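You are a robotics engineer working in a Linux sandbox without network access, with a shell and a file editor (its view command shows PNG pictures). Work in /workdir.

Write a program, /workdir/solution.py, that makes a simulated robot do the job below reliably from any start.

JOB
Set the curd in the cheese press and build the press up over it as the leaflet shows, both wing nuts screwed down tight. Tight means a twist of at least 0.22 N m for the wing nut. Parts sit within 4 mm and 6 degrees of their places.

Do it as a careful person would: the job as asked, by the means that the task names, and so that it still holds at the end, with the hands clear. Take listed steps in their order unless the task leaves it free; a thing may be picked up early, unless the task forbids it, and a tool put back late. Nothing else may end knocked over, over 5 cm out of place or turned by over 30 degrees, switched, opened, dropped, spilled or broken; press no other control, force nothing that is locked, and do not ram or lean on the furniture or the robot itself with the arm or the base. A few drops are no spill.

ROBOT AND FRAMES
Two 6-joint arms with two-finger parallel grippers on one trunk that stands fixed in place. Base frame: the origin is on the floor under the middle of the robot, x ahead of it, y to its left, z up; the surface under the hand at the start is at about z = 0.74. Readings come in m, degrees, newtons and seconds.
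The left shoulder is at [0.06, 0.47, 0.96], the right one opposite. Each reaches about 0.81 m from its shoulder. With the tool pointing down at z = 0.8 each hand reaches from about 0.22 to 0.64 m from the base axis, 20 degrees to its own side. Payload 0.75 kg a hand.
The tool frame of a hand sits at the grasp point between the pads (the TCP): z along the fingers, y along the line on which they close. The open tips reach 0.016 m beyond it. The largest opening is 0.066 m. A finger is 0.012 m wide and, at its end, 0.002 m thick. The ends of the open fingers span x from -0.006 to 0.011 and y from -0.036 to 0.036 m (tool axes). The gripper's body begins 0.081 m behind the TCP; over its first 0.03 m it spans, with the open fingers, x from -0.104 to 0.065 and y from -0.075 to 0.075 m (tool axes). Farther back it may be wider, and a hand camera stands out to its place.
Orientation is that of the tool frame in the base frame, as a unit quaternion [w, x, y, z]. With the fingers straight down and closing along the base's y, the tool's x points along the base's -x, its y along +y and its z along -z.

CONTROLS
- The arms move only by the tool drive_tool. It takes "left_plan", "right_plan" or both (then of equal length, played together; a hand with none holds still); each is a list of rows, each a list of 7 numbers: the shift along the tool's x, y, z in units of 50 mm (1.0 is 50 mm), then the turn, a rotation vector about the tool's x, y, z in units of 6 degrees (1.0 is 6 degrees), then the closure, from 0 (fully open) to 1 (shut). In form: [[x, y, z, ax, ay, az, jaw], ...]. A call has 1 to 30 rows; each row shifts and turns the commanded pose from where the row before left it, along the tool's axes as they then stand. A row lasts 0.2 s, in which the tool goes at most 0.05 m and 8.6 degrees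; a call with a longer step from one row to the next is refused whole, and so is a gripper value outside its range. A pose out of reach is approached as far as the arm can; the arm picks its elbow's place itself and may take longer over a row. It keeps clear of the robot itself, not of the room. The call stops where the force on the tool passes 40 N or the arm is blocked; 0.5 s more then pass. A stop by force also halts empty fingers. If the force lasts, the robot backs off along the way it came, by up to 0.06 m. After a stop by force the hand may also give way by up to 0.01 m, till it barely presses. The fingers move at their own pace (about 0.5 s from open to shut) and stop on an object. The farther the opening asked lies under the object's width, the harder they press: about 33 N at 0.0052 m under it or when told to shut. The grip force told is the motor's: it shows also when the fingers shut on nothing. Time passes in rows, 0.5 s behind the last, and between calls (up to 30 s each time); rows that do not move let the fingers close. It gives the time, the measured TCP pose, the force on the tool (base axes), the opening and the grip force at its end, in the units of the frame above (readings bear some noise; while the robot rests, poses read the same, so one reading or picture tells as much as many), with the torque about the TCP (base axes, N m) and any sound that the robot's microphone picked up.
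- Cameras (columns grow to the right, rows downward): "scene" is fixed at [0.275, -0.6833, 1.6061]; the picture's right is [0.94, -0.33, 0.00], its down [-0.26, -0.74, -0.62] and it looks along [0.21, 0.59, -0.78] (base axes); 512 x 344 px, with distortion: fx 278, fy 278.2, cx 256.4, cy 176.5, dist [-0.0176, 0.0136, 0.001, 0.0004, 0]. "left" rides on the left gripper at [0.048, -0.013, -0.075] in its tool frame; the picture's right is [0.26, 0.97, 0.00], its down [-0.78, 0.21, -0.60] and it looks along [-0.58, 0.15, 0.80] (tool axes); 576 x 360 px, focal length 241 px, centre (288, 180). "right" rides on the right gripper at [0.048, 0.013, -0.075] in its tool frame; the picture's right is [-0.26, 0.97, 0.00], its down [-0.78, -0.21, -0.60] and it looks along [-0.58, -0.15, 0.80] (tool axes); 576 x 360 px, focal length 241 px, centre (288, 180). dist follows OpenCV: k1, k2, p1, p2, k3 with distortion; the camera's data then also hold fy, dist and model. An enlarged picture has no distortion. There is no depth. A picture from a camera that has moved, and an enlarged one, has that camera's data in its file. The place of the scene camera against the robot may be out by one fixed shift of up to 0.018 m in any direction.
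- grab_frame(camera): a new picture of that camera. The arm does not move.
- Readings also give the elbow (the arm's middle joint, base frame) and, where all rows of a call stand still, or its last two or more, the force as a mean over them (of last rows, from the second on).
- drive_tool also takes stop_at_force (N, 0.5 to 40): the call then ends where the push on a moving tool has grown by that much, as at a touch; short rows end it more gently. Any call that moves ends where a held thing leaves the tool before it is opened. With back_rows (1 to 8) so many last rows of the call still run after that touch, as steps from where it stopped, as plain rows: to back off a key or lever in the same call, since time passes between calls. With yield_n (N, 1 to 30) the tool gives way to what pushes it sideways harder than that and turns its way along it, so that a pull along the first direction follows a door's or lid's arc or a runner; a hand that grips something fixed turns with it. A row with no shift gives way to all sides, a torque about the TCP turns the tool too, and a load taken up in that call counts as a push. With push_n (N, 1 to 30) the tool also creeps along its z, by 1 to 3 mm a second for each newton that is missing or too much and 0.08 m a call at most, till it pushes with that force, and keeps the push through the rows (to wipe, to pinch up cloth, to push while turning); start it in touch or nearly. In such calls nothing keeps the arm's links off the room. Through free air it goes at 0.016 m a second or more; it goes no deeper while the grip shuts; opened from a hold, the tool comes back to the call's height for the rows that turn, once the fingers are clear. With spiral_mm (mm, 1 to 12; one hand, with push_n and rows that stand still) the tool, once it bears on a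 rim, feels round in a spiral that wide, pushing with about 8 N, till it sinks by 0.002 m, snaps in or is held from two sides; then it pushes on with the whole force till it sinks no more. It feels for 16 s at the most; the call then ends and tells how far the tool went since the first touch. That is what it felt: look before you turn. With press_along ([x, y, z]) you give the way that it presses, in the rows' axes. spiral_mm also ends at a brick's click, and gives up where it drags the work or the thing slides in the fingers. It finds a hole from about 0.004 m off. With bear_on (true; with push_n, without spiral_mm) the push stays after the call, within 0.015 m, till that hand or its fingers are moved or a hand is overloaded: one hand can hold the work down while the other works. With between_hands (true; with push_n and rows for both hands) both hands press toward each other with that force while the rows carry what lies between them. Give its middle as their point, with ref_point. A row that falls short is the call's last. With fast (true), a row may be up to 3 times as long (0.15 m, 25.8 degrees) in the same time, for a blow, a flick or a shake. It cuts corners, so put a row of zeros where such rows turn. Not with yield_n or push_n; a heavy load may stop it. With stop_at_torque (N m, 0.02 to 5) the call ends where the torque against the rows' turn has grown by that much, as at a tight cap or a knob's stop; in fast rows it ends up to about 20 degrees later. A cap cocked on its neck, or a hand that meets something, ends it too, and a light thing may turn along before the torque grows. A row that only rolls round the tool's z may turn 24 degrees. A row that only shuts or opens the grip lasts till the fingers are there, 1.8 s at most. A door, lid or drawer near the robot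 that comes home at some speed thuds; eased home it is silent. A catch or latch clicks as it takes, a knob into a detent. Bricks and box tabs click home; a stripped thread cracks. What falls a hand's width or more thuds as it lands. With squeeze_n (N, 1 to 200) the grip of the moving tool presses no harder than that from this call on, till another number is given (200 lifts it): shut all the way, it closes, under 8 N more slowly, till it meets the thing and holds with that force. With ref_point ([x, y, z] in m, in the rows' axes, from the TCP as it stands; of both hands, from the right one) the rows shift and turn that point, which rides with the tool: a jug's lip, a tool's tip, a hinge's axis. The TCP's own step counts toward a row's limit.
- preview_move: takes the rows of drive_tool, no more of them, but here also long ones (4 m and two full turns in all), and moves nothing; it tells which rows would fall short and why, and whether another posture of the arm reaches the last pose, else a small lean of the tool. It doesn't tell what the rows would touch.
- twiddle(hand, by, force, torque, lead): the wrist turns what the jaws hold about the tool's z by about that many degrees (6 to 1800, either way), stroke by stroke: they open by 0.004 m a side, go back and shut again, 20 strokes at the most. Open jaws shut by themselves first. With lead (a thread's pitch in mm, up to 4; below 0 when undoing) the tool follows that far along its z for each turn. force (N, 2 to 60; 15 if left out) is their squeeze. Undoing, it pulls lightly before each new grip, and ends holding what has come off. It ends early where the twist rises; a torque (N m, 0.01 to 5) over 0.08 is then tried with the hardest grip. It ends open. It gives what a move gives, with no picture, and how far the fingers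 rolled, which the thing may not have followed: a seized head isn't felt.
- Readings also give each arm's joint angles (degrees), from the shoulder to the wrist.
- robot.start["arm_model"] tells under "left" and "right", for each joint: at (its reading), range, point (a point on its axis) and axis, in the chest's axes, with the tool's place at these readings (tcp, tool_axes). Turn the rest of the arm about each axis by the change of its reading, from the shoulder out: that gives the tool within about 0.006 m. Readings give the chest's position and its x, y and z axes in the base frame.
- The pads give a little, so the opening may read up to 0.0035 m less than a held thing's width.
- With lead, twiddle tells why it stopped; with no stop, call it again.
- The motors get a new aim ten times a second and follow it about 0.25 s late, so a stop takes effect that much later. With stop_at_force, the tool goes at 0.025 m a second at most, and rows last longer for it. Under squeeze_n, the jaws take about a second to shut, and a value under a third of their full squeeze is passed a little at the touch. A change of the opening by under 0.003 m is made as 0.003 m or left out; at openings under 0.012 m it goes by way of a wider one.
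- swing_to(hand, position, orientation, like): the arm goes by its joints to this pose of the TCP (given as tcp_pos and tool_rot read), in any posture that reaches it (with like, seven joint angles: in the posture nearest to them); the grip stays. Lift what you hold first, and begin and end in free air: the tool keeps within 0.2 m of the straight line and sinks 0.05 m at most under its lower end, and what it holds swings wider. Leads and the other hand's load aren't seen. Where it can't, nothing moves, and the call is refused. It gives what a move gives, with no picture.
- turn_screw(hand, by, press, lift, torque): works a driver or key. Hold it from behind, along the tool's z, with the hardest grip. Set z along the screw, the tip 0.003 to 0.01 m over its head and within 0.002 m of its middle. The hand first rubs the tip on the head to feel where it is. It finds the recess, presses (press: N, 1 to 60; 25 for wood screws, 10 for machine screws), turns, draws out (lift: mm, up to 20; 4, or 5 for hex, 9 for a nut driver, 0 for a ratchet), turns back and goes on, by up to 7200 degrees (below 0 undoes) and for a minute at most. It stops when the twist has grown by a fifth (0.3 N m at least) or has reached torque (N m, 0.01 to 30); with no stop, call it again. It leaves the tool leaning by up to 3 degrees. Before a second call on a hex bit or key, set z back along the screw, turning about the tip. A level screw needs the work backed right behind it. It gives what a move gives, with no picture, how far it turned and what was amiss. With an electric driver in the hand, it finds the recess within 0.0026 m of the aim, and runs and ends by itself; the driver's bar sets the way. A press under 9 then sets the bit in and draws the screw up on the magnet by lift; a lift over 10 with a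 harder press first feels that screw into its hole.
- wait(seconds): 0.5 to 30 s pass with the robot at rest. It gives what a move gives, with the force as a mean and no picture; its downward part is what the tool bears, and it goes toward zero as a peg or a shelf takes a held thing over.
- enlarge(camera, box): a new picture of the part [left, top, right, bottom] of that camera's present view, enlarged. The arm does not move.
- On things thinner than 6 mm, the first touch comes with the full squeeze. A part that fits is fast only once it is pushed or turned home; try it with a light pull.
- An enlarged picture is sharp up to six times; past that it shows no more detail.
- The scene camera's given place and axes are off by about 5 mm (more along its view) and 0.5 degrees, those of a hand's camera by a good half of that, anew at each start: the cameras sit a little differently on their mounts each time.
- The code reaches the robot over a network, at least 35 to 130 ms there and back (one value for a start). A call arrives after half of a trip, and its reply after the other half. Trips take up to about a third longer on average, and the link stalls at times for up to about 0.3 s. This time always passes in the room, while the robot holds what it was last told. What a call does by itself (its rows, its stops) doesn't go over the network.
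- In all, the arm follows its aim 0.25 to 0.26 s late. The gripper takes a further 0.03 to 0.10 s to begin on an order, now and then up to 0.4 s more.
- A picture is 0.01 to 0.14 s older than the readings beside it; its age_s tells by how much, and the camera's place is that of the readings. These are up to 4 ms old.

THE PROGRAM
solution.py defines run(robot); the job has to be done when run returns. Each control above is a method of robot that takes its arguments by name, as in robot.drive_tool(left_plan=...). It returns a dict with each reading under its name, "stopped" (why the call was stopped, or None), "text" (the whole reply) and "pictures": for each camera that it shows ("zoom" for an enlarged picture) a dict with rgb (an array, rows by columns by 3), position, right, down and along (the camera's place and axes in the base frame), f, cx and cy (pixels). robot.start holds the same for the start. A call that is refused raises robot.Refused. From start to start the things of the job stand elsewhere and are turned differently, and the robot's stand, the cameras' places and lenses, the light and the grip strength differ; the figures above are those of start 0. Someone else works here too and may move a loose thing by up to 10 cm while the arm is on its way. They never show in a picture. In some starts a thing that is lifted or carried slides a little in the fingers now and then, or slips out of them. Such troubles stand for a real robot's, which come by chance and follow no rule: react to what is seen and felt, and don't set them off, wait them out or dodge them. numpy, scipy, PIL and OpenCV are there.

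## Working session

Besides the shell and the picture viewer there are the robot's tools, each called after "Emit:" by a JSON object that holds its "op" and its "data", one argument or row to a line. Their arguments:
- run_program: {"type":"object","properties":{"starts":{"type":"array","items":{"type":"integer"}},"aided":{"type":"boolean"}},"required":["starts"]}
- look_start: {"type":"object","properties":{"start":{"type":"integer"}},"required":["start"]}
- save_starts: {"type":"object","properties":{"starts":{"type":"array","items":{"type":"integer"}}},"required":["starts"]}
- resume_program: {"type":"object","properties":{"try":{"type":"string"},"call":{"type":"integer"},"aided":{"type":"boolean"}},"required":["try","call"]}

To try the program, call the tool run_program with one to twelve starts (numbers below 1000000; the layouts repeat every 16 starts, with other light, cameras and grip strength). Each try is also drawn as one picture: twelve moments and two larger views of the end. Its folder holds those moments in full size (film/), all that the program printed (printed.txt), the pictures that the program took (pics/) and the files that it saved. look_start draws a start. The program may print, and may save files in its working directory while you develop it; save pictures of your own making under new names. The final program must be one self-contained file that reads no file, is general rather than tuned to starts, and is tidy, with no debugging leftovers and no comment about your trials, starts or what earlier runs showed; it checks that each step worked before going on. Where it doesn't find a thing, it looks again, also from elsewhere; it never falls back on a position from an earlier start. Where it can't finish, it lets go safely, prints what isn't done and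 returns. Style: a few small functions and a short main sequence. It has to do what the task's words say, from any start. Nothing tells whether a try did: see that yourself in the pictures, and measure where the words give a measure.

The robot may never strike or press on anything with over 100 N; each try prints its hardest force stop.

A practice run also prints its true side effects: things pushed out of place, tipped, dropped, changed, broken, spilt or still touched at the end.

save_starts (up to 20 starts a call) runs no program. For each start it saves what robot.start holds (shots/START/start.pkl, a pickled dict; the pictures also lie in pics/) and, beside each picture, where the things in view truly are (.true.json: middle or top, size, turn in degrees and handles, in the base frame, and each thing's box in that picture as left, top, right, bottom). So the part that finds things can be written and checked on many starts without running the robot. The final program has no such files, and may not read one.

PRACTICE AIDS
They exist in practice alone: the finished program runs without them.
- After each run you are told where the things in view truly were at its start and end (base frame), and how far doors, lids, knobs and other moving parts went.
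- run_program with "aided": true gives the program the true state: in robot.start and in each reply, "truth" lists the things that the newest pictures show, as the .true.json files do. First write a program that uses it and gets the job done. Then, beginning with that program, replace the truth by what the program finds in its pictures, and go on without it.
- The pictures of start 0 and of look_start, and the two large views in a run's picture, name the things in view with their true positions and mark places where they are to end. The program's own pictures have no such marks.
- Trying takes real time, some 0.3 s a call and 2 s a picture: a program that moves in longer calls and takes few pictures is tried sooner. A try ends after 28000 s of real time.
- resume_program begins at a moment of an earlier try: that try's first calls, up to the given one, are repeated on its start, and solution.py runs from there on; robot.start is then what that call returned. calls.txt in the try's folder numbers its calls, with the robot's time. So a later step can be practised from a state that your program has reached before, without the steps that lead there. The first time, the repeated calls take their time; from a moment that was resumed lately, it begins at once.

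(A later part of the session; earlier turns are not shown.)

View /workdir/pics/m.png

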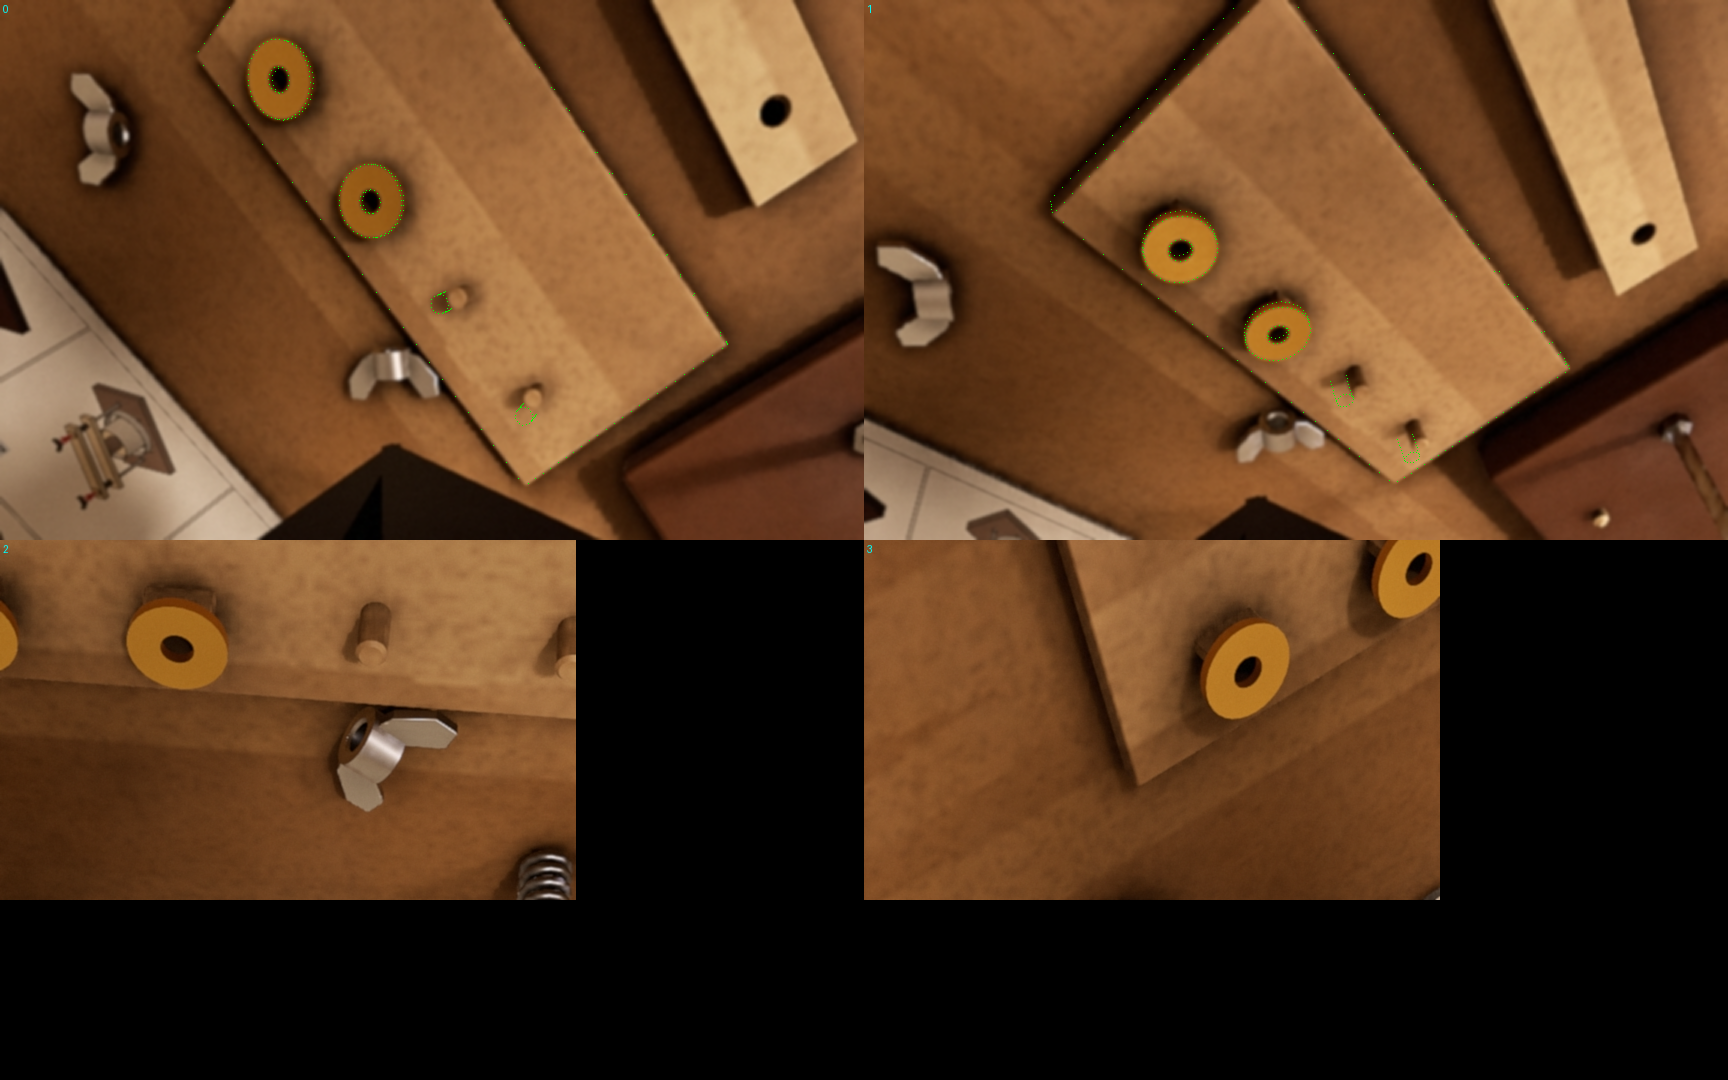

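```bash
cd /workdir; ls -la . src tools; wc -l src/*
```

```text
.:
total 64
drwxr-xr-x  8 agent agent  4096 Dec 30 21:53 .
drwxr-xr-x 22 root  root   4096 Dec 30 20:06 ..
drwxr-xr-x  2 agent agent  4096 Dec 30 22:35 pics
drwxr-xr-x 20 agent agent  4096 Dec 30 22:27 runs
drwxr-xr-x 18 agent agent  4096 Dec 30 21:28 shots
-rw-r--r--  1 agent agent 26632 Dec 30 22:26 solution.py
drwxr-xr-x  2 agent agent  4096 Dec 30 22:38 src
drwxr-xr-x  3 agent agent  4096 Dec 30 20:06 start0
drwxr-xr-x  2 agent agent  4096 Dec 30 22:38 tools

src:
total 52
drwxr-xr-x 2 agent agent 4096 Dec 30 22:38 .
drwxr-xr-x 8 agent agent 4096 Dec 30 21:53 ..
-rw-r--r-- 1 agent agent 5917 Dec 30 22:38 a_geom.py
-rw-r--r-- 1 agent agent 7230 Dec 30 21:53 b_view.py
-rw-r--r-- 1 agent agent 3147 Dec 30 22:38 c_parts.py
-rw-r--r-- 1 agent agent 2053 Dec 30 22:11 d_kin.py
-rw-r--r-- 1 agent agent 6545 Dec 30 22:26 e_arm.py
-rw-r--r-- 1 agent agent 3085 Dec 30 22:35 f_cal.py
-rw-r--r-- 1 agent agent 6731 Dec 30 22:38 g_plan.py

tools:
total 124
drwxr-xr-x 2 agent agent 4096 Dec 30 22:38 .
drwxr-xr-x 8 agent agent 4096 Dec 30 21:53 ..
-rw-r--r-- 1 agent agent  309 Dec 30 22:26 build.py
-rw-r--r-- 1 agent agent 1056 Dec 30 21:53 dev.py
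-rw-r--r-- 1 agent agent  906 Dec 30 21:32 e1.py
-rw-r--r-- 1 agent agent  583 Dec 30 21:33 e2.py
-rw-r--r-- 1 agent agent 1068 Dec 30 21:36 e3.py
-rw-r--r-- 1 agent agent 1667 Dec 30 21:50 e4.py
-rw-r--r-- 1 agent agent  436 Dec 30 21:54 e5.py
-rw-r--r-- 1 agent agent 1111 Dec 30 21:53 g1.py
-rw-r--r-- 1 agent agent  920 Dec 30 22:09 g10.py
-rw-r--r-- 1 agent agent  818 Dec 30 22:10 g11.py
-rw-r--r-- 1 agent agent 1722 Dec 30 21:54 g2.py
-rw-r--r-- 1 agent agent 1414 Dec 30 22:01 g3.py
-rw-r--r-- 1 agent agent 2876 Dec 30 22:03 g4.py
-rw-r--r-- 1 agent agent 1315 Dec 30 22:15 g5.py
-rw-r--r-- 1 agent agent 3061 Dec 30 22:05 g6.py
-rw-r--r-- 1 agent agent  399 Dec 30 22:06 g7.py
-rw-r--r-- 1 agent agent 2410 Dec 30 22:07 g8.py
-rw-r--r-- 1 agent agent 1434 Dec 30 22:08 g9.py
-rw-r--r-- 1 agent agent 1726 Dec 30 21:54 gfit.py
-rw-r--r-- 1 agent agent 1365 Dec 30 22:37 lay.py
-rw-r--r-- 1 agent agent 3322 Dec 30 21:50 lib0.py
-rw-r--r-- 1 agent agent  807 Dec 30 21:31 mont.py
-rw-r--r-- 1 agent agent  384 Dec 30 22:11 t1.py
-rw-r--r-- 1 agent agent  455 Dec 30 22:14 t2.py
-rw-r--r-- 1 agent agent 1628 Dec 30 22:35 t3.py
-rw-r--r-- 1 agent agent  832 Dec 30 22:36 t4.py
-rw-r--r-- 1 agent agent 1383 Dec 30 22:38 t5.py
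-rw-r--r-- 1 agent agent 1786 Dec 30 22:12 x1.py
-rw-r--r-- 1 agent agent 3222 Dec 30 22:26 x2.py
  155 src/a_geom.py
  123 src/b_view.py
   57 src/c_parts.py
   38 src/d_kin.py
  123 src/e_arm.py
   55 src/f_cal.py
  129 src/g_plan.py
  680 total
```

```bash
cd /workdir; cat src/a_geom.py src/b_view.py src/c_parts.py
```

```text
import functools
import itertools
import math

import cv2
import numpy as np
from scipy import ndimage, optimize, spatial
from scipy.sparse import csgraph
from scipy.spatial.transform import Rotation

MM = 0.001
TABLE = 0.74
X, Y, Z = np.eye(3)


# ---------------------------------------------------------------- poses (4 x 4 matrices)

def shift(x=0.0, y=0.0, z=0.0):
    pose = np.eye(4)
    pose[:3, 3] = x, y, z
    return pose


def turn(axis, degrees):
    pose = np.eye(4)
    pose[:3, :3] = cv2.Rodrigues(np.asarray(axis, float) * math.radians(degrees))[0]
    return pose


def place_of(pose):
    return pose[:3, 3]


def apply(pose, points):
    return np.asarray(points) @ pose[:3, :3].T + pose[:3, 3]


def inverse(pose):
    result = np.eye(4)
    result[:3, :3] = pose[:3, :3].T
    result[:3, 3] = -pose[:3, :3].T @ pose[:3, 3]
    return result


def nudged(pose, step):
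    """The pose shifted by step[:3] (m) and turned about its own origin by step[3:] (degrees), in base axes."""
    result = turn(step[3:], 1) @ pose
    result[:3, 3] = pose[:3, 3] + step[:3]
    return result


def step_between(start, end):
    """The step that nudges start to end."""
    spin = Rotation.from_matrix(end[:3, :3] @ start[:3, :3].T).as_rotvec(degrees=True)
    return np.concatenate([end[:3, 3] - start[:3, 3], spin])


def heading(pose):
    return math.degrees(math.atan2(pose[1, 0], pose[0, 0]))


def best(scored, count=1):
    """The first few of the tuples, ordered by the score that each begins with."""
    return sorted(scored, key=lambda entry: -entry[0])[:count]


def length(vector):
    return np.linalg.norm(vector, axis=-1)


def unit(vector):
    return vector / (length(vector)[..., None] + 1e-12)


# ---------------------------------------------------------------- solids, given in mm

class Tube:
    """An upright cylinder, with a bore or without."""

    def __init__(self, radius, bottom, top, bore=0.0, at=(0, 0), rims=(0, 1)):
        self.radius, self.bore, self.heights = radius * MM, bore * MM, np.array([bottom, top]) * MM
        self.at, self.rims = np.array([*at, 0]) * MM, rims
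        self.corners = self.at + np.c_[[[-self.radius] * 2, [self.radius] * 2], self.heights]

    def edges(self, eye, spacing):
        """Points on the rims and on the outline seen from the eye, and the edge's direction at each."""
        for radius in filter(None, (self.radius, self.bore)):
            angles = np.linspace(0, 2 * np.pi, int(np.clip(6.3 * radius / spacing, 16, 72)), endpoint=False)
            outward = np.c_[np.cos(angles), np.sin(angles), 0 * angles]
            for rim in self.rims:
                yield self.at + radius * outward + self.heights[rim] * Z, outward[:, [1, 0, 2]] * [-1, 1, 0]
        x, y, _ = eye - self.at
        if math.hypot(x, y) > 1.05 * self.radius:
            for side in (-1, 1):
                angle = math.atan2(y, x) + side * math.acos(self.radius / math.hypot(x, y))
                foot = self.at + self.radius * np.array([math.cos(angle), math.sin(angle), 0])
                yield segment(foot + self.heights[0] * Z, foot + self.heights[1] * Z, spacing)

    def hides(self, points, eye, margin):
        """Which points' lines of sight pass through the tube, grown by the margin."""
        start, ray = points - self.at, eye - points + 1e-9
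        cuts = (self.heights + [-margin, margin] - start[:, 2:]) / ray[:, 2:]
        enter, leave = np.maximum(cuts.min(1), 0), np.minimum(cuts.max(1), 1)
        a, b, c = (ray[:, :2] ** 2).sum(1), (start * ray)[:, :2].sum(1), (start[:, :2] ** 2).sum(1)
        nearest, *ends = (a * t * t + 2 * b * t + c for t in (np.clip(-b / a, enter, leave), enter, leave))
        in_wall = np.maximum(*ends) > (self.bore - margin) ** 2 if self.bore else True
        return (enter < leave) & (nearest < (self.radius + margin) ** 2) & in_wall

    def distance(self, points):
        out = length(points[..., :2] - self.at[:2])
        across = np.maximum(out - self.radius, self.bore - out if self.bore else -1)
        along = np.maximum(self.heights[0] - points[..., 2], points[..., 2] - self.heights[1])
        return np.where((across > 0) & (along > 0), np.hypot(across, along), np.maximum(across, along))


class Block:
    """A convex solid between two polygons of as many corners."""

    def __init__(self, first, second):
        first, second = np.array(first) * MM, np.array(second) * MM
        self.corners = np.r_[first, second]
        self.lines = [*zip(first, np.roll(first, 1, 0)), *zip(second, np.roll(second, 1, 0)), *zip(first, second)]
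        self.faces = np.unique(spatial.ConvexHull(self.corners).equations.round(6), axis=0)

    def edges(self, eye, spacing):
        return (segment(a, b, spacing) for a, b in self.lines)

    def hides(self, points, eye, margin):
        outside = points @ self.faces[:, :3].T + self.faces[:, 3] - margin
        rate = (eye - points) @ self.faces[:, :3].T + 1e-12
        enter, leave = np.where(rate < 0, -outside / rate, 0).max(1), np.where(rate > 0, -outside / rate, 1).min(1)
        return np.maximum(enter, 0) < np.minimum(leave, 1)

    def distance(self, points):
        return (points @ self.faces[:, :3].T + self.faces[:, 3]).max(-1)


def box(xs, ys, zs):
    ring = [(xs[0], ys[0]), (xs[1], ys[0]), (xs[1], ys[1]), (xs[0], ys[1])]
    return Block(*([(x, y, z) for x, y in ring] for z in zs))


def bounds(solids):
    corners = np.concatenate([solid.corners for solid in solids])
    return corners.min(0), corners.max(0)


def segment(a, b, spacing):
    count = min(int(length(b - a) / spacing + 0.5), 24)
    return a + (b - a) * (np.arange(count)[:, None] + 0.5) / max(count, 1), np.tile(unit(b - a), (count, 1))


def hidden(solids, pose, points, eye, margin):
    points, eye = apply(inverse(pose), points), apply(inverse(pose), eye)
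    return np.any([solid.hides(points, eye, margin) for solid in solids], axis=0)


# ---------------------------------------------------------------- fitting solids to pictures

class View:
    """A picture, the pose of its camera, and the (solids, pose) that may stand in front of what is looked for."""

    def __init__(self, picture, camera, screens=()):
        self.camera, self.eye, self.screens = camera, place_of(camera), list(screens)
        self.focal, self.centre = picture["f"], np.array([picture["cx"], picture["cy"]]) - 0.5
        self.colours = cv2.GaussianBlur(picture["rgb"].astype(np.float32), (0, 0), 0.7)
        self.size = np.array(self.colours.shape[1::-1])
        gx, gy = (cv2.Sobel(self.colours, -1, *order, scale=1 / 8) for order in ((1, 0), (0, 1)))
        xx, xy, yy = ((a * b).sum(2) for a, b in ((gx, gx), (gx, gy), (gy, gy)))
        faint = (1.5 + 0.03 * cv2.blur(self.colours.sum(2) / 3, (5, 5))) ** 2
        self.grain = np.dstack([xx - yy, 2 * xy]) / (xx + yy + faint)[..., None]

    def project(self, points):
        local = apply(inverse(self.camera), points)
        return self.centre + self.focal * local[..., :2] / np.maximum(local[..., 2:], 1e-3)

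    def ray(self, pixels):
        flat = (np.asarray(pixels, float) - self.centre) / self.focal
        return unit(np.concatenate([flat, np.ones_like(flat[..., :1])], -1) @ self.camera[:3, :3].T)

    def shows(self, points, border=2):
        pixels = self.project(points)
        seen = ((pixels >= border) & (pixels < self.size - border)).all(-1)
        for solids, pose, margin in self.screens:
            seen[seen] = ~hidden(solids, pose, points[seen], self.eye, margin)
        return seen

    def outline(self, solids, pose, spacing=4):
        """The solids' visible edge points, their pixels and the edges' normals in the picture."""
        eye = apply(inverse(pose), self.eye)
        edges = [edge for solid in solids for edge in solid.edges(eye, spacing * length(eye) / self.focal)]
        points, ways = (np.concatenate(part) for part in zip(*edges))
        points, ways = apply(pose, points), ways @ pose[:3, :3].T
        seen = self.shows(points)
        seen[seen] = ~hidden(solids, pose, points[seen], self.eye, -0.1 * MM)
        points, ways, pixels = points[seen], ways[seen], self.project(points[seen])
        return points, pixels, unit(self.project(points + 1e-4 * ways) - pixels)[:, ::-1] * [1, -1]

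    def find_edges(self, pixels, normals, reach):
        """How far along its normal the likeliest edge lies from each pixel, and how clear it is (0 to 1)."""
        steps = np.arange(-reach - 1, reach + 1.1, 0.5)
        line = pixels[:, None] + steps[:, None] * normals[:, None]
        profile = sum(sample(self.colours, line + side * normals[:, None, ::-1] * [1, -1]) for side in (-1, 0, 1)) / 3
        slope = length(profile[:, 2:] - profile[:, :-2])
        clear = slope / (slope + 2.5 + 0.04 * profile[:, 1:-1].mean(2))
        before, here, after = slope[:, :-2], slope[:, 1:-1], slope[:, 2:]
        merit = clear[:, 1:-1] ** 2 * np.exp(-(steps[2:-2] / reach) ** 2) * ((here >= before) & (here > after))
        best = np.arange(len(pixels)), merit.argmax(1)
        finer = 0.25 * (before - after)[best] / np.minimum((before - 2 * here + after)[best], -1e-6)
        return steps[2:-2][best[1]] + np.clip(finer, -0.25, 0.25), clear[:, 1:-1][best] * (merit[best] > 0)

    def slopes(self, points, normals, pivot):
        """Pixels moved along the normals for each part of a step about the pivot."""
        local = apply(inverse(self.camera), points)
        push = np.c_[normals, -(normals * local[:, :2]).sum(1) / local[:, 2]] * self.focal / local[:, 2:]
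        push = push @ self.camera[:3, :3].T
        return np.c_[push, np.radians(np.cross(points - pivot, push))]

    def agreement(self, pixels, normals, blur=0.0):
        """How well the picture's edges run as the given ones do: near 0 by chance, 1 at best."""
        grain = cv2.GaussianBlur(self.grain, (0, 0), blur) if blur else self.grain
        x, y = normals[..., 0], normals[..., 1]
        return (sample(grain, pixels) * np.stack([x * x - y * y, 2 * x * y], -1)).sum(-1)


def sample(image, pixels):
    """The image's values at an array of pixels, which need not be whole."""
    flat = np.asarray(pixels, np.float32).reshape(-1, 2)
    padded = np.resize(flat, (len(flat) // 1024 + 1, 1024, 2))
    values = cv2.remap(image, padded, None, cv2.INTER_LINEAR, borderMode=cv2.BORDER_REPLICATE)
    return values.reshape(-1, *image.shape[2:])[:len(flat)].reshape(*np.shape(pixels)[:-1], *image.shape[2:])


def refine(solids, pose, views, spread, prior=None, reaches=(6, 4, 3, 2, 2, 1.5)):
    """The pose that lays the solids' edges on those of the views, within about the spread of the prior.
    Also gives what the views alone know about it (an inverse covariance)."""
    prior, stiffness = pose if prior is None else prior, np.diag(1 / np.square(spread))
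    knowledge = np.zeros((6, 6))
    for reach in reaches:
        rows = []
        for view in views:
            points, pixels, normals = view.outline(solids, pose)
            if len(points):
                noise = math.hypot(0.4, 0.15 * MM * view.focal / length(place_of(pose) - view.eye))
                rows.append(np.c_[view.slopes(points, normals, place_of(pose)),
                                  *view.find_edges(pixels, normals, reach), np.full(len(points), 3 * noise)])
        if not rows:
            break
        slopes, (gaps, clear, noise) = np.concatenate(rows)[:, :6], np.concatenate(rows)[:, 6:].T
        step, pull = np.zeros(6), stiffness @ step_between(pose, prior)
        for _ in range(4):
            weights = clear ** 2 / (1 + ((gaps - slopes @ step) / (0.4 * reach)) ** 2) ** 2 / noise ** 2
            knowledge = slopes.T * weights @ slopes
            step = np.linalg.solve(knowledge + stiffness, slopes.T * weights @ gaps + pull)
        pose = nudged(pose, step)
    return pose, knowledge


def match(solids, pose, views):
    """How well the solids at this pose agree with the views (0 to 1), and at how many points."""
    scores = np.concatenate([view.agreement(*view.outline(solids, pose)[1:]) for view in views])
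    return scores.sum() / (len(scores) + 3), len(scores)


def slide(solids, pose, view, radius, count=1):
    """The poses, at the same distance and up to radius pixels off, at which the solids best suit the view."""
    _, pixels, normals = view.outline(solids, pose)
    keep = np.linspace(0, len(pixels) - 1, min(len(pixels), 250)).astype(int)
    stride = max(1.0, radius / 24)
    grid = np.arange(-radius, radius + 0.1, stride)
    offsets = np.stack(np.meshgrid(grid, grid), -1)
    scores = view.agreement(pixels[keep] + offsets[:, :, None], normals[keep], 0.7 * stride).sum(-1) / (len(keep) + 3)
    peaks = np.argwhere(scores == ndimage.maximum_filter(scores, 5))
    peaks = peaks[np.argsort(-scores[tuple(peaks.T)])[:count]]
    ray = place_of(pose) - view.eye
    middle = pixels.mean(0) if len(pixels) else view.centre
    swings = [np.degrees(np.cross(view.ray(middle), view.ray(middle + offsets[tuple(peak)]))) for peak in peaks]
    return [(scores[tuple(peak)], shift(*np.cross(np.radians(swing), ray)) @ pose) for peak, swing in zip(peaks, swings)]


# ---------------------------------------------------------------- the parts and the hand (mm; a part's origin is at its foot)

ROD_X, ROD_TOP, PLATE_TOP = 96, 230, 22
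PLATE = [box((-130, 130), (-85, 85), (0, PLATE_TOP)),
         *(Tube(6.9, PLATE_TOP, PLATE_TOP + 7, at=(x, 0), rims=(1,)) for x in (-ROD_X, ROD_X)),
         *(Tube(4, PLATE_TOP, PLATE_TOP + 6.5, at=at) for at in itertools.product((-53.4, 53.4), repeat=2))]
RODS = [[Tube(4, PLATE_TOP + 7, ROD_TOP - 23, at=(x, 0), rims=(1,)), Tube(4, ROD_TOP - 23, ROD_TOP - 1, at=(x, 0), rims=(1,)),
         Tube(3, ROD_TOP - 1, ROD_TOP, at=(x, 0), rims=(1,))] for x in (-ROD_X, ROD_X)]
BASE = PLATE + RODS[0] + RODS[1]
WING = [(7.6, 1.4), (13.1, 3.1), (20.5, 11.8), (20.4, 19.3), (14.1, 20.3), (7.6, 11)]
SHAPES = {
    "base": BASE,
    "board": [box((-110, 110), (-50, 50), (0, 8)), *(Tube(3, 8, 22, at=(x, 25), rims=(1,)) for x in (-85, -35))],
    "dish": [Tube(70, 0, 23, 66.3), Tube(52, 3, 7.5, 49.5, rims=(1,))],
    "hoop": [Tube(49, 0, 75, 45.2), Tube(45, 1, 47, rims=(1,))],
    "follower": [Tube(44.5, 0, 12), Tube(10, 12, 30), Tube(8, 30, 32, rims=(1,))],
    "block": [Tube(21.6, 0, 45, 10.3)],
    "bar": [box((-118, 118), (-17, 17), (0, 18)), *(Tube(4.8, 18, 18.05, at=(x, 0), rims=(1,)) for x in (-ROD_X, ROD_X))],
    "spring": [Tube(9, 0, 40, 5.7)],
    "washer": [Tube(13, 0, 3, 4.3)],
    "nut": [Tube(8.3, 0, 11, 4.2), *(Block(*([(x, side * y, z) for y, z in WING] for x in (-1.5, 1.5))) for side in (-1, 1))]}


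def fingers(opening):
    """The fingers' tapered ends, in the tool frame."""
    tip = [(-1.3, 0, 16), (8.7, 0, 16), (8.7, 1.5, 16), (-1.3, 1.5, 16)]
    root = [(-21.5, 5.4, -45), (20.5, 6.3, -45), (21.1, 27.9, -45), (-21.5, 27.9, -45)]
    return [Block(*([(x, side * (opening / MM / 2 + y), z) for x, y, z in ring] for ring in (tip, root))) for side in (-1, 1)]


def knuckles(opening):
    """The fingers' thick rear parts."""
    return [box((-25, 32), sorted(side * (opening / MM / 2 + y) for y in (6, 27)), (-70, -44)) for side in (-1, 1)]


def camera_mount(side):
    """The hand camera's pose in the tool frame as it is built, before it is measured."""
    sign = 1 if side == "left" else -1
    return shift(0.0484, -0.0129 * sign, -0.074) @ turn(Z, 90 - 14.84 * sign) @ turn(X, -36.64)


def hand_balls(side, opening):
    """Balls that fill the hand: their middles in the tool frame and their radii. Those of the body are generous."""
    balls = [(50, -13 if side == "left" else 13, -79, 22), (-45, 0, -125, 25), (-80, 0, -117, 35), (-6, 0, -125, 40),
             (0, 0, -165, 40), *((x, y, -90, 20) for x in (-11, 11) for y in range(-63, 64, 21))]
    for sign in (-1, 1):
        balls += [(x, sign * (opening / MM / 2 + 16), z, 17) for x in (-12, 17) for z in (-54, -72)]
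        for back in (0.8, 6, 12, 20, 30, 42, 55):
            radius = 0.75 + 0.17 * back
            edges = -1.3 - 0.33 * back + 0.7 * radius, 8.7 + 0.2 * back - 0.7 * radius
            balls += [(x, sign * (opening / MM / 2 + 0.1 * back + radius), 16 - back, radius) for x in edges]
    return np.array(balls) * MM


FRAME, FOCAL = np.array([576, 360]), 241.3
```

```bash
cd /workdir; cat src/d_kin.py src/e_arm.py src/f_cal.py
```

```text
# ---------------------------------------------------------------- the arms' kinematics (joint angles in degrees)

SHOULDERS = {"left": np.array([0.06, 0.47, 0.96]), "right": np.array([0.06, -0.47, 0.96])}
UPPER_ARM, FOREARM, HAND = 0.3058, 0.3, 0.1997
JOINTS = [(Z, 0), (Y, UPPER_ARM), (Y, FOREARM), (Z, 0), (Y, 0), (Z, HAND)]


def turns(axis, degrees):
    """Rotation matrices about one axis for an array of angles."""
    across, angles = np.cross(np.eye(3), axis), np.radians(degrees)[..., None, None]
    return np.eye(3) + np.sin(angles) * across + (1 - np.cos(angles)) * across @ across


def links(side, angles):
    """The pose at the end of each link, for one set of angles or an array of them. The last is the tool's."""
    pose, poses = np.tile(shift(*SHOULDERS[side]), (*np.shape(angles)[:-1], 1, 1)), []
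    for (axis, reach), angle in zip(JOINTS, np.moveaxis(angles, -1, 0)):
        pose = pose.copy()
        pose[..., :3, :3] = pose[..., :3, :3] @ turns(axis, angle)
        pose[..., :3, 3] += reach * pose[..., :3, 2]
        poses.append(pose)
    return poses


def angles_for(side, poses):
    """The joint angles that give tool poses, elbow up. Out of reach, the arm is stretched toward them."""
    wrist = poses[..., :3, 3] - HAND * poses[..., :3, 2] - SHOULDERS[side]
    span = np.clip(length(wrist), 0.05, UPPER_ARM + FOREARM)
    waist = np.degrees(np.arctan2(wrist[..., 1], wrist[..., 0]))
    elbow = np.arccos(np.clip((span ** 2 - UPPER_ARM ** 2 - FOREARM ** 2) / (2 * UPPER_ARM * FOREARM), -1, 1))
    shoulder = (np.arctan2(length(wrist[..., :2]), wrist[..., 2])
                - np.arctan2(FOREARM * np.sin(elbow), UPPER_ARM + FOREARM * np.cos(elbow)))
    rest = np.swapaxes(turns(Z, waist) @ turns(Y, np.degrees(shoulder + elbow)), -1, -2) @ poses[..., :3, :3]
    roll, spin = np.arctan2(rest[..., 1, 2], rest[..., 0, 2]), np.arctan2(rest[..., 2, 1], -rest[..., 2, 0])
    pitch = np.arccos(np.clip(rest[..., 2, 2], -1, 1))
    return np.stack([waist, *np.degrees([shoulder, elbow, roll, pitch, spin])], -1)


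# ---------------------------------------------------------------- an arm

# What sets the true hand apart from its readings: offsets of the six joints (degrees), the give of four of them
# under the arm's weight (degrees per N m), and a step of the camera on its mount.
USUAL_FLAWS = np.r_[np.zeros(6), 0.0, 0.6, 0.6, 0.0, np.zeros(6)]
FLAW_SPREAD = np.r_[1.5, 1.5, 1.5, 3, 3, 3, 0.1, 0.4, 0.5, 0.4, [5 * MM] * 3, [0.25] * 3]
WEIGHTS = [(1, -0.09, 7.8), (2, -0.11, 7.2), (5, -0.11, 7.1)]


def joint_errors(side, angles, flaws):
    """True joint angles less their readings."""
    poses, errors = links(side, angles), flaws[:6] + 0 * angles
    for joint, give in zip((1, 2, 3, 4), flaws[6:10]):
        axis, pivot = poses[joint][..., :3, :3] @ JOINTS[joint][0], poses[joint - 1][..., :3, 3]
        for link, back, weight in WEIGHTS:
            if link >= joint:
                lever = poses[link][..., :3, 3] + back * poses[link][..., :3, 2] - pivot
                errors[..., joint] += give * (np.cross(lever, -weight * Z) * axis).sum(-1)
    return errors


def in_steps(side, corners, stride):
    """Joint angles along straight lines between the corners, so close that the tool goes a stride (m) at most."""
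    path = []
    for start, end in zip(corners, corners[1:]):
        poses = links(side, np.linspace(start, end, 9))[-1]
        steps = np.array([step_between(a, b) for a, b in zip(poses, poses[1:])])
        count = 8 * max(length(steps[:, :3]).max() / stride, length(steps[:, 3:]).max() / min(200 * stride, 7))
        path.extend(np.linspace(start, end, int(count) + 2)[1:])


class Arm:
    """One arm with its gripper and camera. Poses and angles are true ones, unless they are called readings."""

    def __init__(self, robot, side):
        self.robot, self.side, self.flaws, self.sightings = robot, side, USUAL_FLAWS, []
        self.closure, self.trim, self.load = 0.0, np.zeros(6), None
        self.read(robot.start)
        self.aim = links(side, self.readings)[-1]

    def read(self, reply):
        pose = shift(*reply[self.side + "_tcp_pos"])
        pose[:3, :3] = Rotation.from_quat(np.roll(reply[self.side + "_tool_rot"], -1)).as_matrix()
        self.readings, self.opening = angles_for(self.side, pose), reply[self.side + "_opening"]
        self.force, self.torque = (np.array(reply[self.side + name]) for name in ("_force", "_torque"))
        self.reply = reply

    @property
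    def angles(self):
        return self.readings + joint_errors(self.side, self.readings, self.flaws)

    @property
    def pose(self):
        return links(self.side, self.angles)[-1]

    def camera(self, readings, flaws):
        tool = links(self.side, readings + joint_errors(self.side, readings, flaws))[-1]
        return tool @ nudged(camera_mount(self.side), flaws[10:])

    def drive(self, path, closures=None, **options):
        """Goes through the joint angles of the path, one a row. Tells whether nothing stopped the arm."""
        path = np.array(path) - joint_errors(self.side, np.array(path), self.flaws)
        path[:, 2] = np.maximum(path[:, 2], 10)
        closures = [self.closure] * len(path) if closures is None else closures
        orders = [(nudged(pose, self.trim), float(closure)) for pose, closure in zip(links(self.side, path)[-1], closures)]
        for first in range(0, len(orders), 30):
            rows = []
            for pose, self.closure in orders[first:first + 30]:
                step = step_between(np.eye(4), inverse(self.aim) @ pose)
                rows.append([*map(float, step[:3] / 0.05), *map(float, step[3:] / 6), self.closure])
                self.aim = pose
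            self.read(self.robot.drive_tool(**{self.side + "_plan": rows}, **options))
            if self.reply["stopped"]:
                self.aim, self.trim = links(self.side, self.readings)[-1], np.zeros(6)
                return False
        return True

    def follow(self, corners, stride=0.03, **options):
        """Goes through the corners (joint angles) in free air."""
        self.trim = np.zeros(6)
        aimed = angles_for(self.side, self.aim)
        return self.drive(in_steps(self.side, [aimed + joint_errors(self.side, aimed, self.flaws), *corners], stride), **options)

    def glide(self, poses, stride=0.01, **options):
        """Goes in straight lines from the first of the tool poses through the others."""
        path = [poses[0]]
        for start, end in zip(poses, poses[1:]):
            step = step_between(start, end)
            count = int(max(length(step[:3]) / stride, length(step[3:]) / 4)) + 1
            path += [nudged(start, step * part / count) for part in range(1, count + 1)]
        return self.drive(angles_for(self.side, np.array(path)), **options)

    def settle(self, pose, back, within=0.6 * MM):
        """Brings the tool to the pose. It comes from the same side each time, so the joints' friction acts alike."""
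        sideways = unit(np.cross(Z, place_of(pose) - SHOULDERS[self.side]))
        ways = 0.018 * back + 0.007 * sideways, 0.009 * back, 0 * back, 0 * back
        for _ in range(7):
            self.drive(angles_for(self.side, np.array([shift(*way) @ pose for way in ways])[[0, 0, 1, 2, 3]]))
            error = step_between(self.pose, pose)
            if length(error[:3]) < within and length(error[3:]) < 0.8:
                break
            self.trim = self.trim + error * [0.9, 0.9, 0.9, 0.6, 0.6, 0.6]

    def grip(self, opening, **options):
        self.closure = 1 - min(opening / 0.066, 1)
        self.read(self.robot.drive_tool(**{self.side + "_plan": [[0] * 6 + [self.closure]] * 2}, **options))

    def view(self, points=None):
        """A picture, enlarged round the points if some are given."""
        camera = self.camera(self.readings, self.flaws)
        if points is None:
            picture = self.robot.grab_frame(camera=self.side)["pictures"][self.side]
        else:
            local = apply(inverse(camera), points)
            pixels = FRAME / 2 + FOCAL * local[:, :2] / np.maximum(local[:, 2:], 0.02)
            low, high = np.clip([pixels.min(0), pixels.max(0)], 0, FRAME)
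            size = FRAME * np.clip(((high - low) / FRAME).max(), 1 / 6, 0.95)
            corner = np.clip((low + high - size) / 2, 0, FRAME - size)
            picture = self.robot.enlarge(camera=self.side, box=[int(v) for v in (*corner, *corner + size)])["pictures"]["zoom"]
        return View(picture, camera, [(fingers(self.opening) + knuckles(self.opening), self.pose, 1.5 * MM)])


# ---------------------------------------------------------------- measuring the arms' flaws

def spread_of(across, up, tilt, spin):
    """A spread of poses from millimetres and degrees."""
    return np.array([across * MM, across * MM, up * MM, tilt, tilt, spin])


def sight_base(view, guess, doubt):
    """The base's pose in one view, if the guess is up to doubt (degrees) off; also its knowledge and match."""
    starts = [start for spin, rise in itertools.product(np.linspace(-doubt, doubt, 5), (-3, 0, 3))
              for start in slide(PLATE, shift(0, 0, rise * doubt * MM) @ guess @ turn(Z, spin), view, view.focal * doubt / 40, 2)]
    spread, fits = spread_of(5 * doubt, 5 * doubt, doubt, doubt), []
    for _, pose in best(starts, 4):
        pose, _ = refine(PLATE, pose, [view], spread, guess, (8, 6, 4, 3, 2))
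        pose, knowledge = refine(BASE, pose, [view], spread, guess, (8, 6, 5, 4, 3, 2, 2))
        fits.append((match(BASE, pose, [view])[0], pose, knowledge))
    return best(fits)[0]


def sight_fingers(view, tool, opening):
    """The tool's pose as the fingers show it in one view; also its knowledge and match."""
    solids, view.screens = fingers(opening), [(knuckles(opening), tool, 3 * MM)]
    ray = unit(place_of(tool) - view.eye)
    starts = [slide(solids, shift(*ray * depth) @ tool, view, view.focal / 9)[0] for depth in np.arange(-12, 13, 2) * MM]
    fits = [refine(solids, pose, [view], spread_of(5, 5, 0.4, 0.4), tool) for _, pose in best(starts, 3)]
    return best([(match(solids, pose, [view])[0], pose, knowledge) for pose, knowledge in fits])[0]


def note_sighting(arm, view, pose, knowledge, of_base):
    doubt = np.linalg.inv(knowledge + np.eye(6)) + np.diag(spread_of(0.3, 0.3, 0.1, 0.1) ** 2)
    arm.sightings.append((of_base, arm.readings, view.camera, pose, np.linalg.cholesky(np.linalg.inv(doubt)).T))


def calibrate(arms, base):
    """Finds the arms' flaws and the base's pose that explain all sightings best. Gives the pose and each misfit."""
    def unpack(values):
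        return (USUAL_FLAWS + values[4:].reshape(len(arms), -1) * FLAW_SPREAD,
                shift(*place_of(base)[:2] + 0.1 * values[:2], TABLE + values[2] * MM) @ turn(Z, heading(base) + 30 * values[3]))

    def misfits(values):
        flaws, pose = unpack(values)
        for arm, own in zip(arms, flaws):
            cameras = arm.camera(np.array([sighting[1] for sighting in arm.sightings]).reshape(-1, 6), own)
            for (of_base, _, believed, seen, weight), camera in zip(arm.sightings, cameras):
                relative = inverse(camera) @ pose if of_base else inverse(nudged(camera_mount(arm.side), own[10:]))
                yield weight @ step_between(seen, believed @ relative)

    fit = optimize.least_squares(lambda values: np.concatenate([values, *misfits(values)]),
                                 np.zeros(4 + len(arms) * len(USUAL_FLAWS)), loss="soft_l1", ftol=1e-4)
    flaws, pose = unpack(fit.x)
    for arm, own in zip(arms, flaws):
        arm.flaws = own
    return pose, length(np.array(list(misfits(fit.x))))
```

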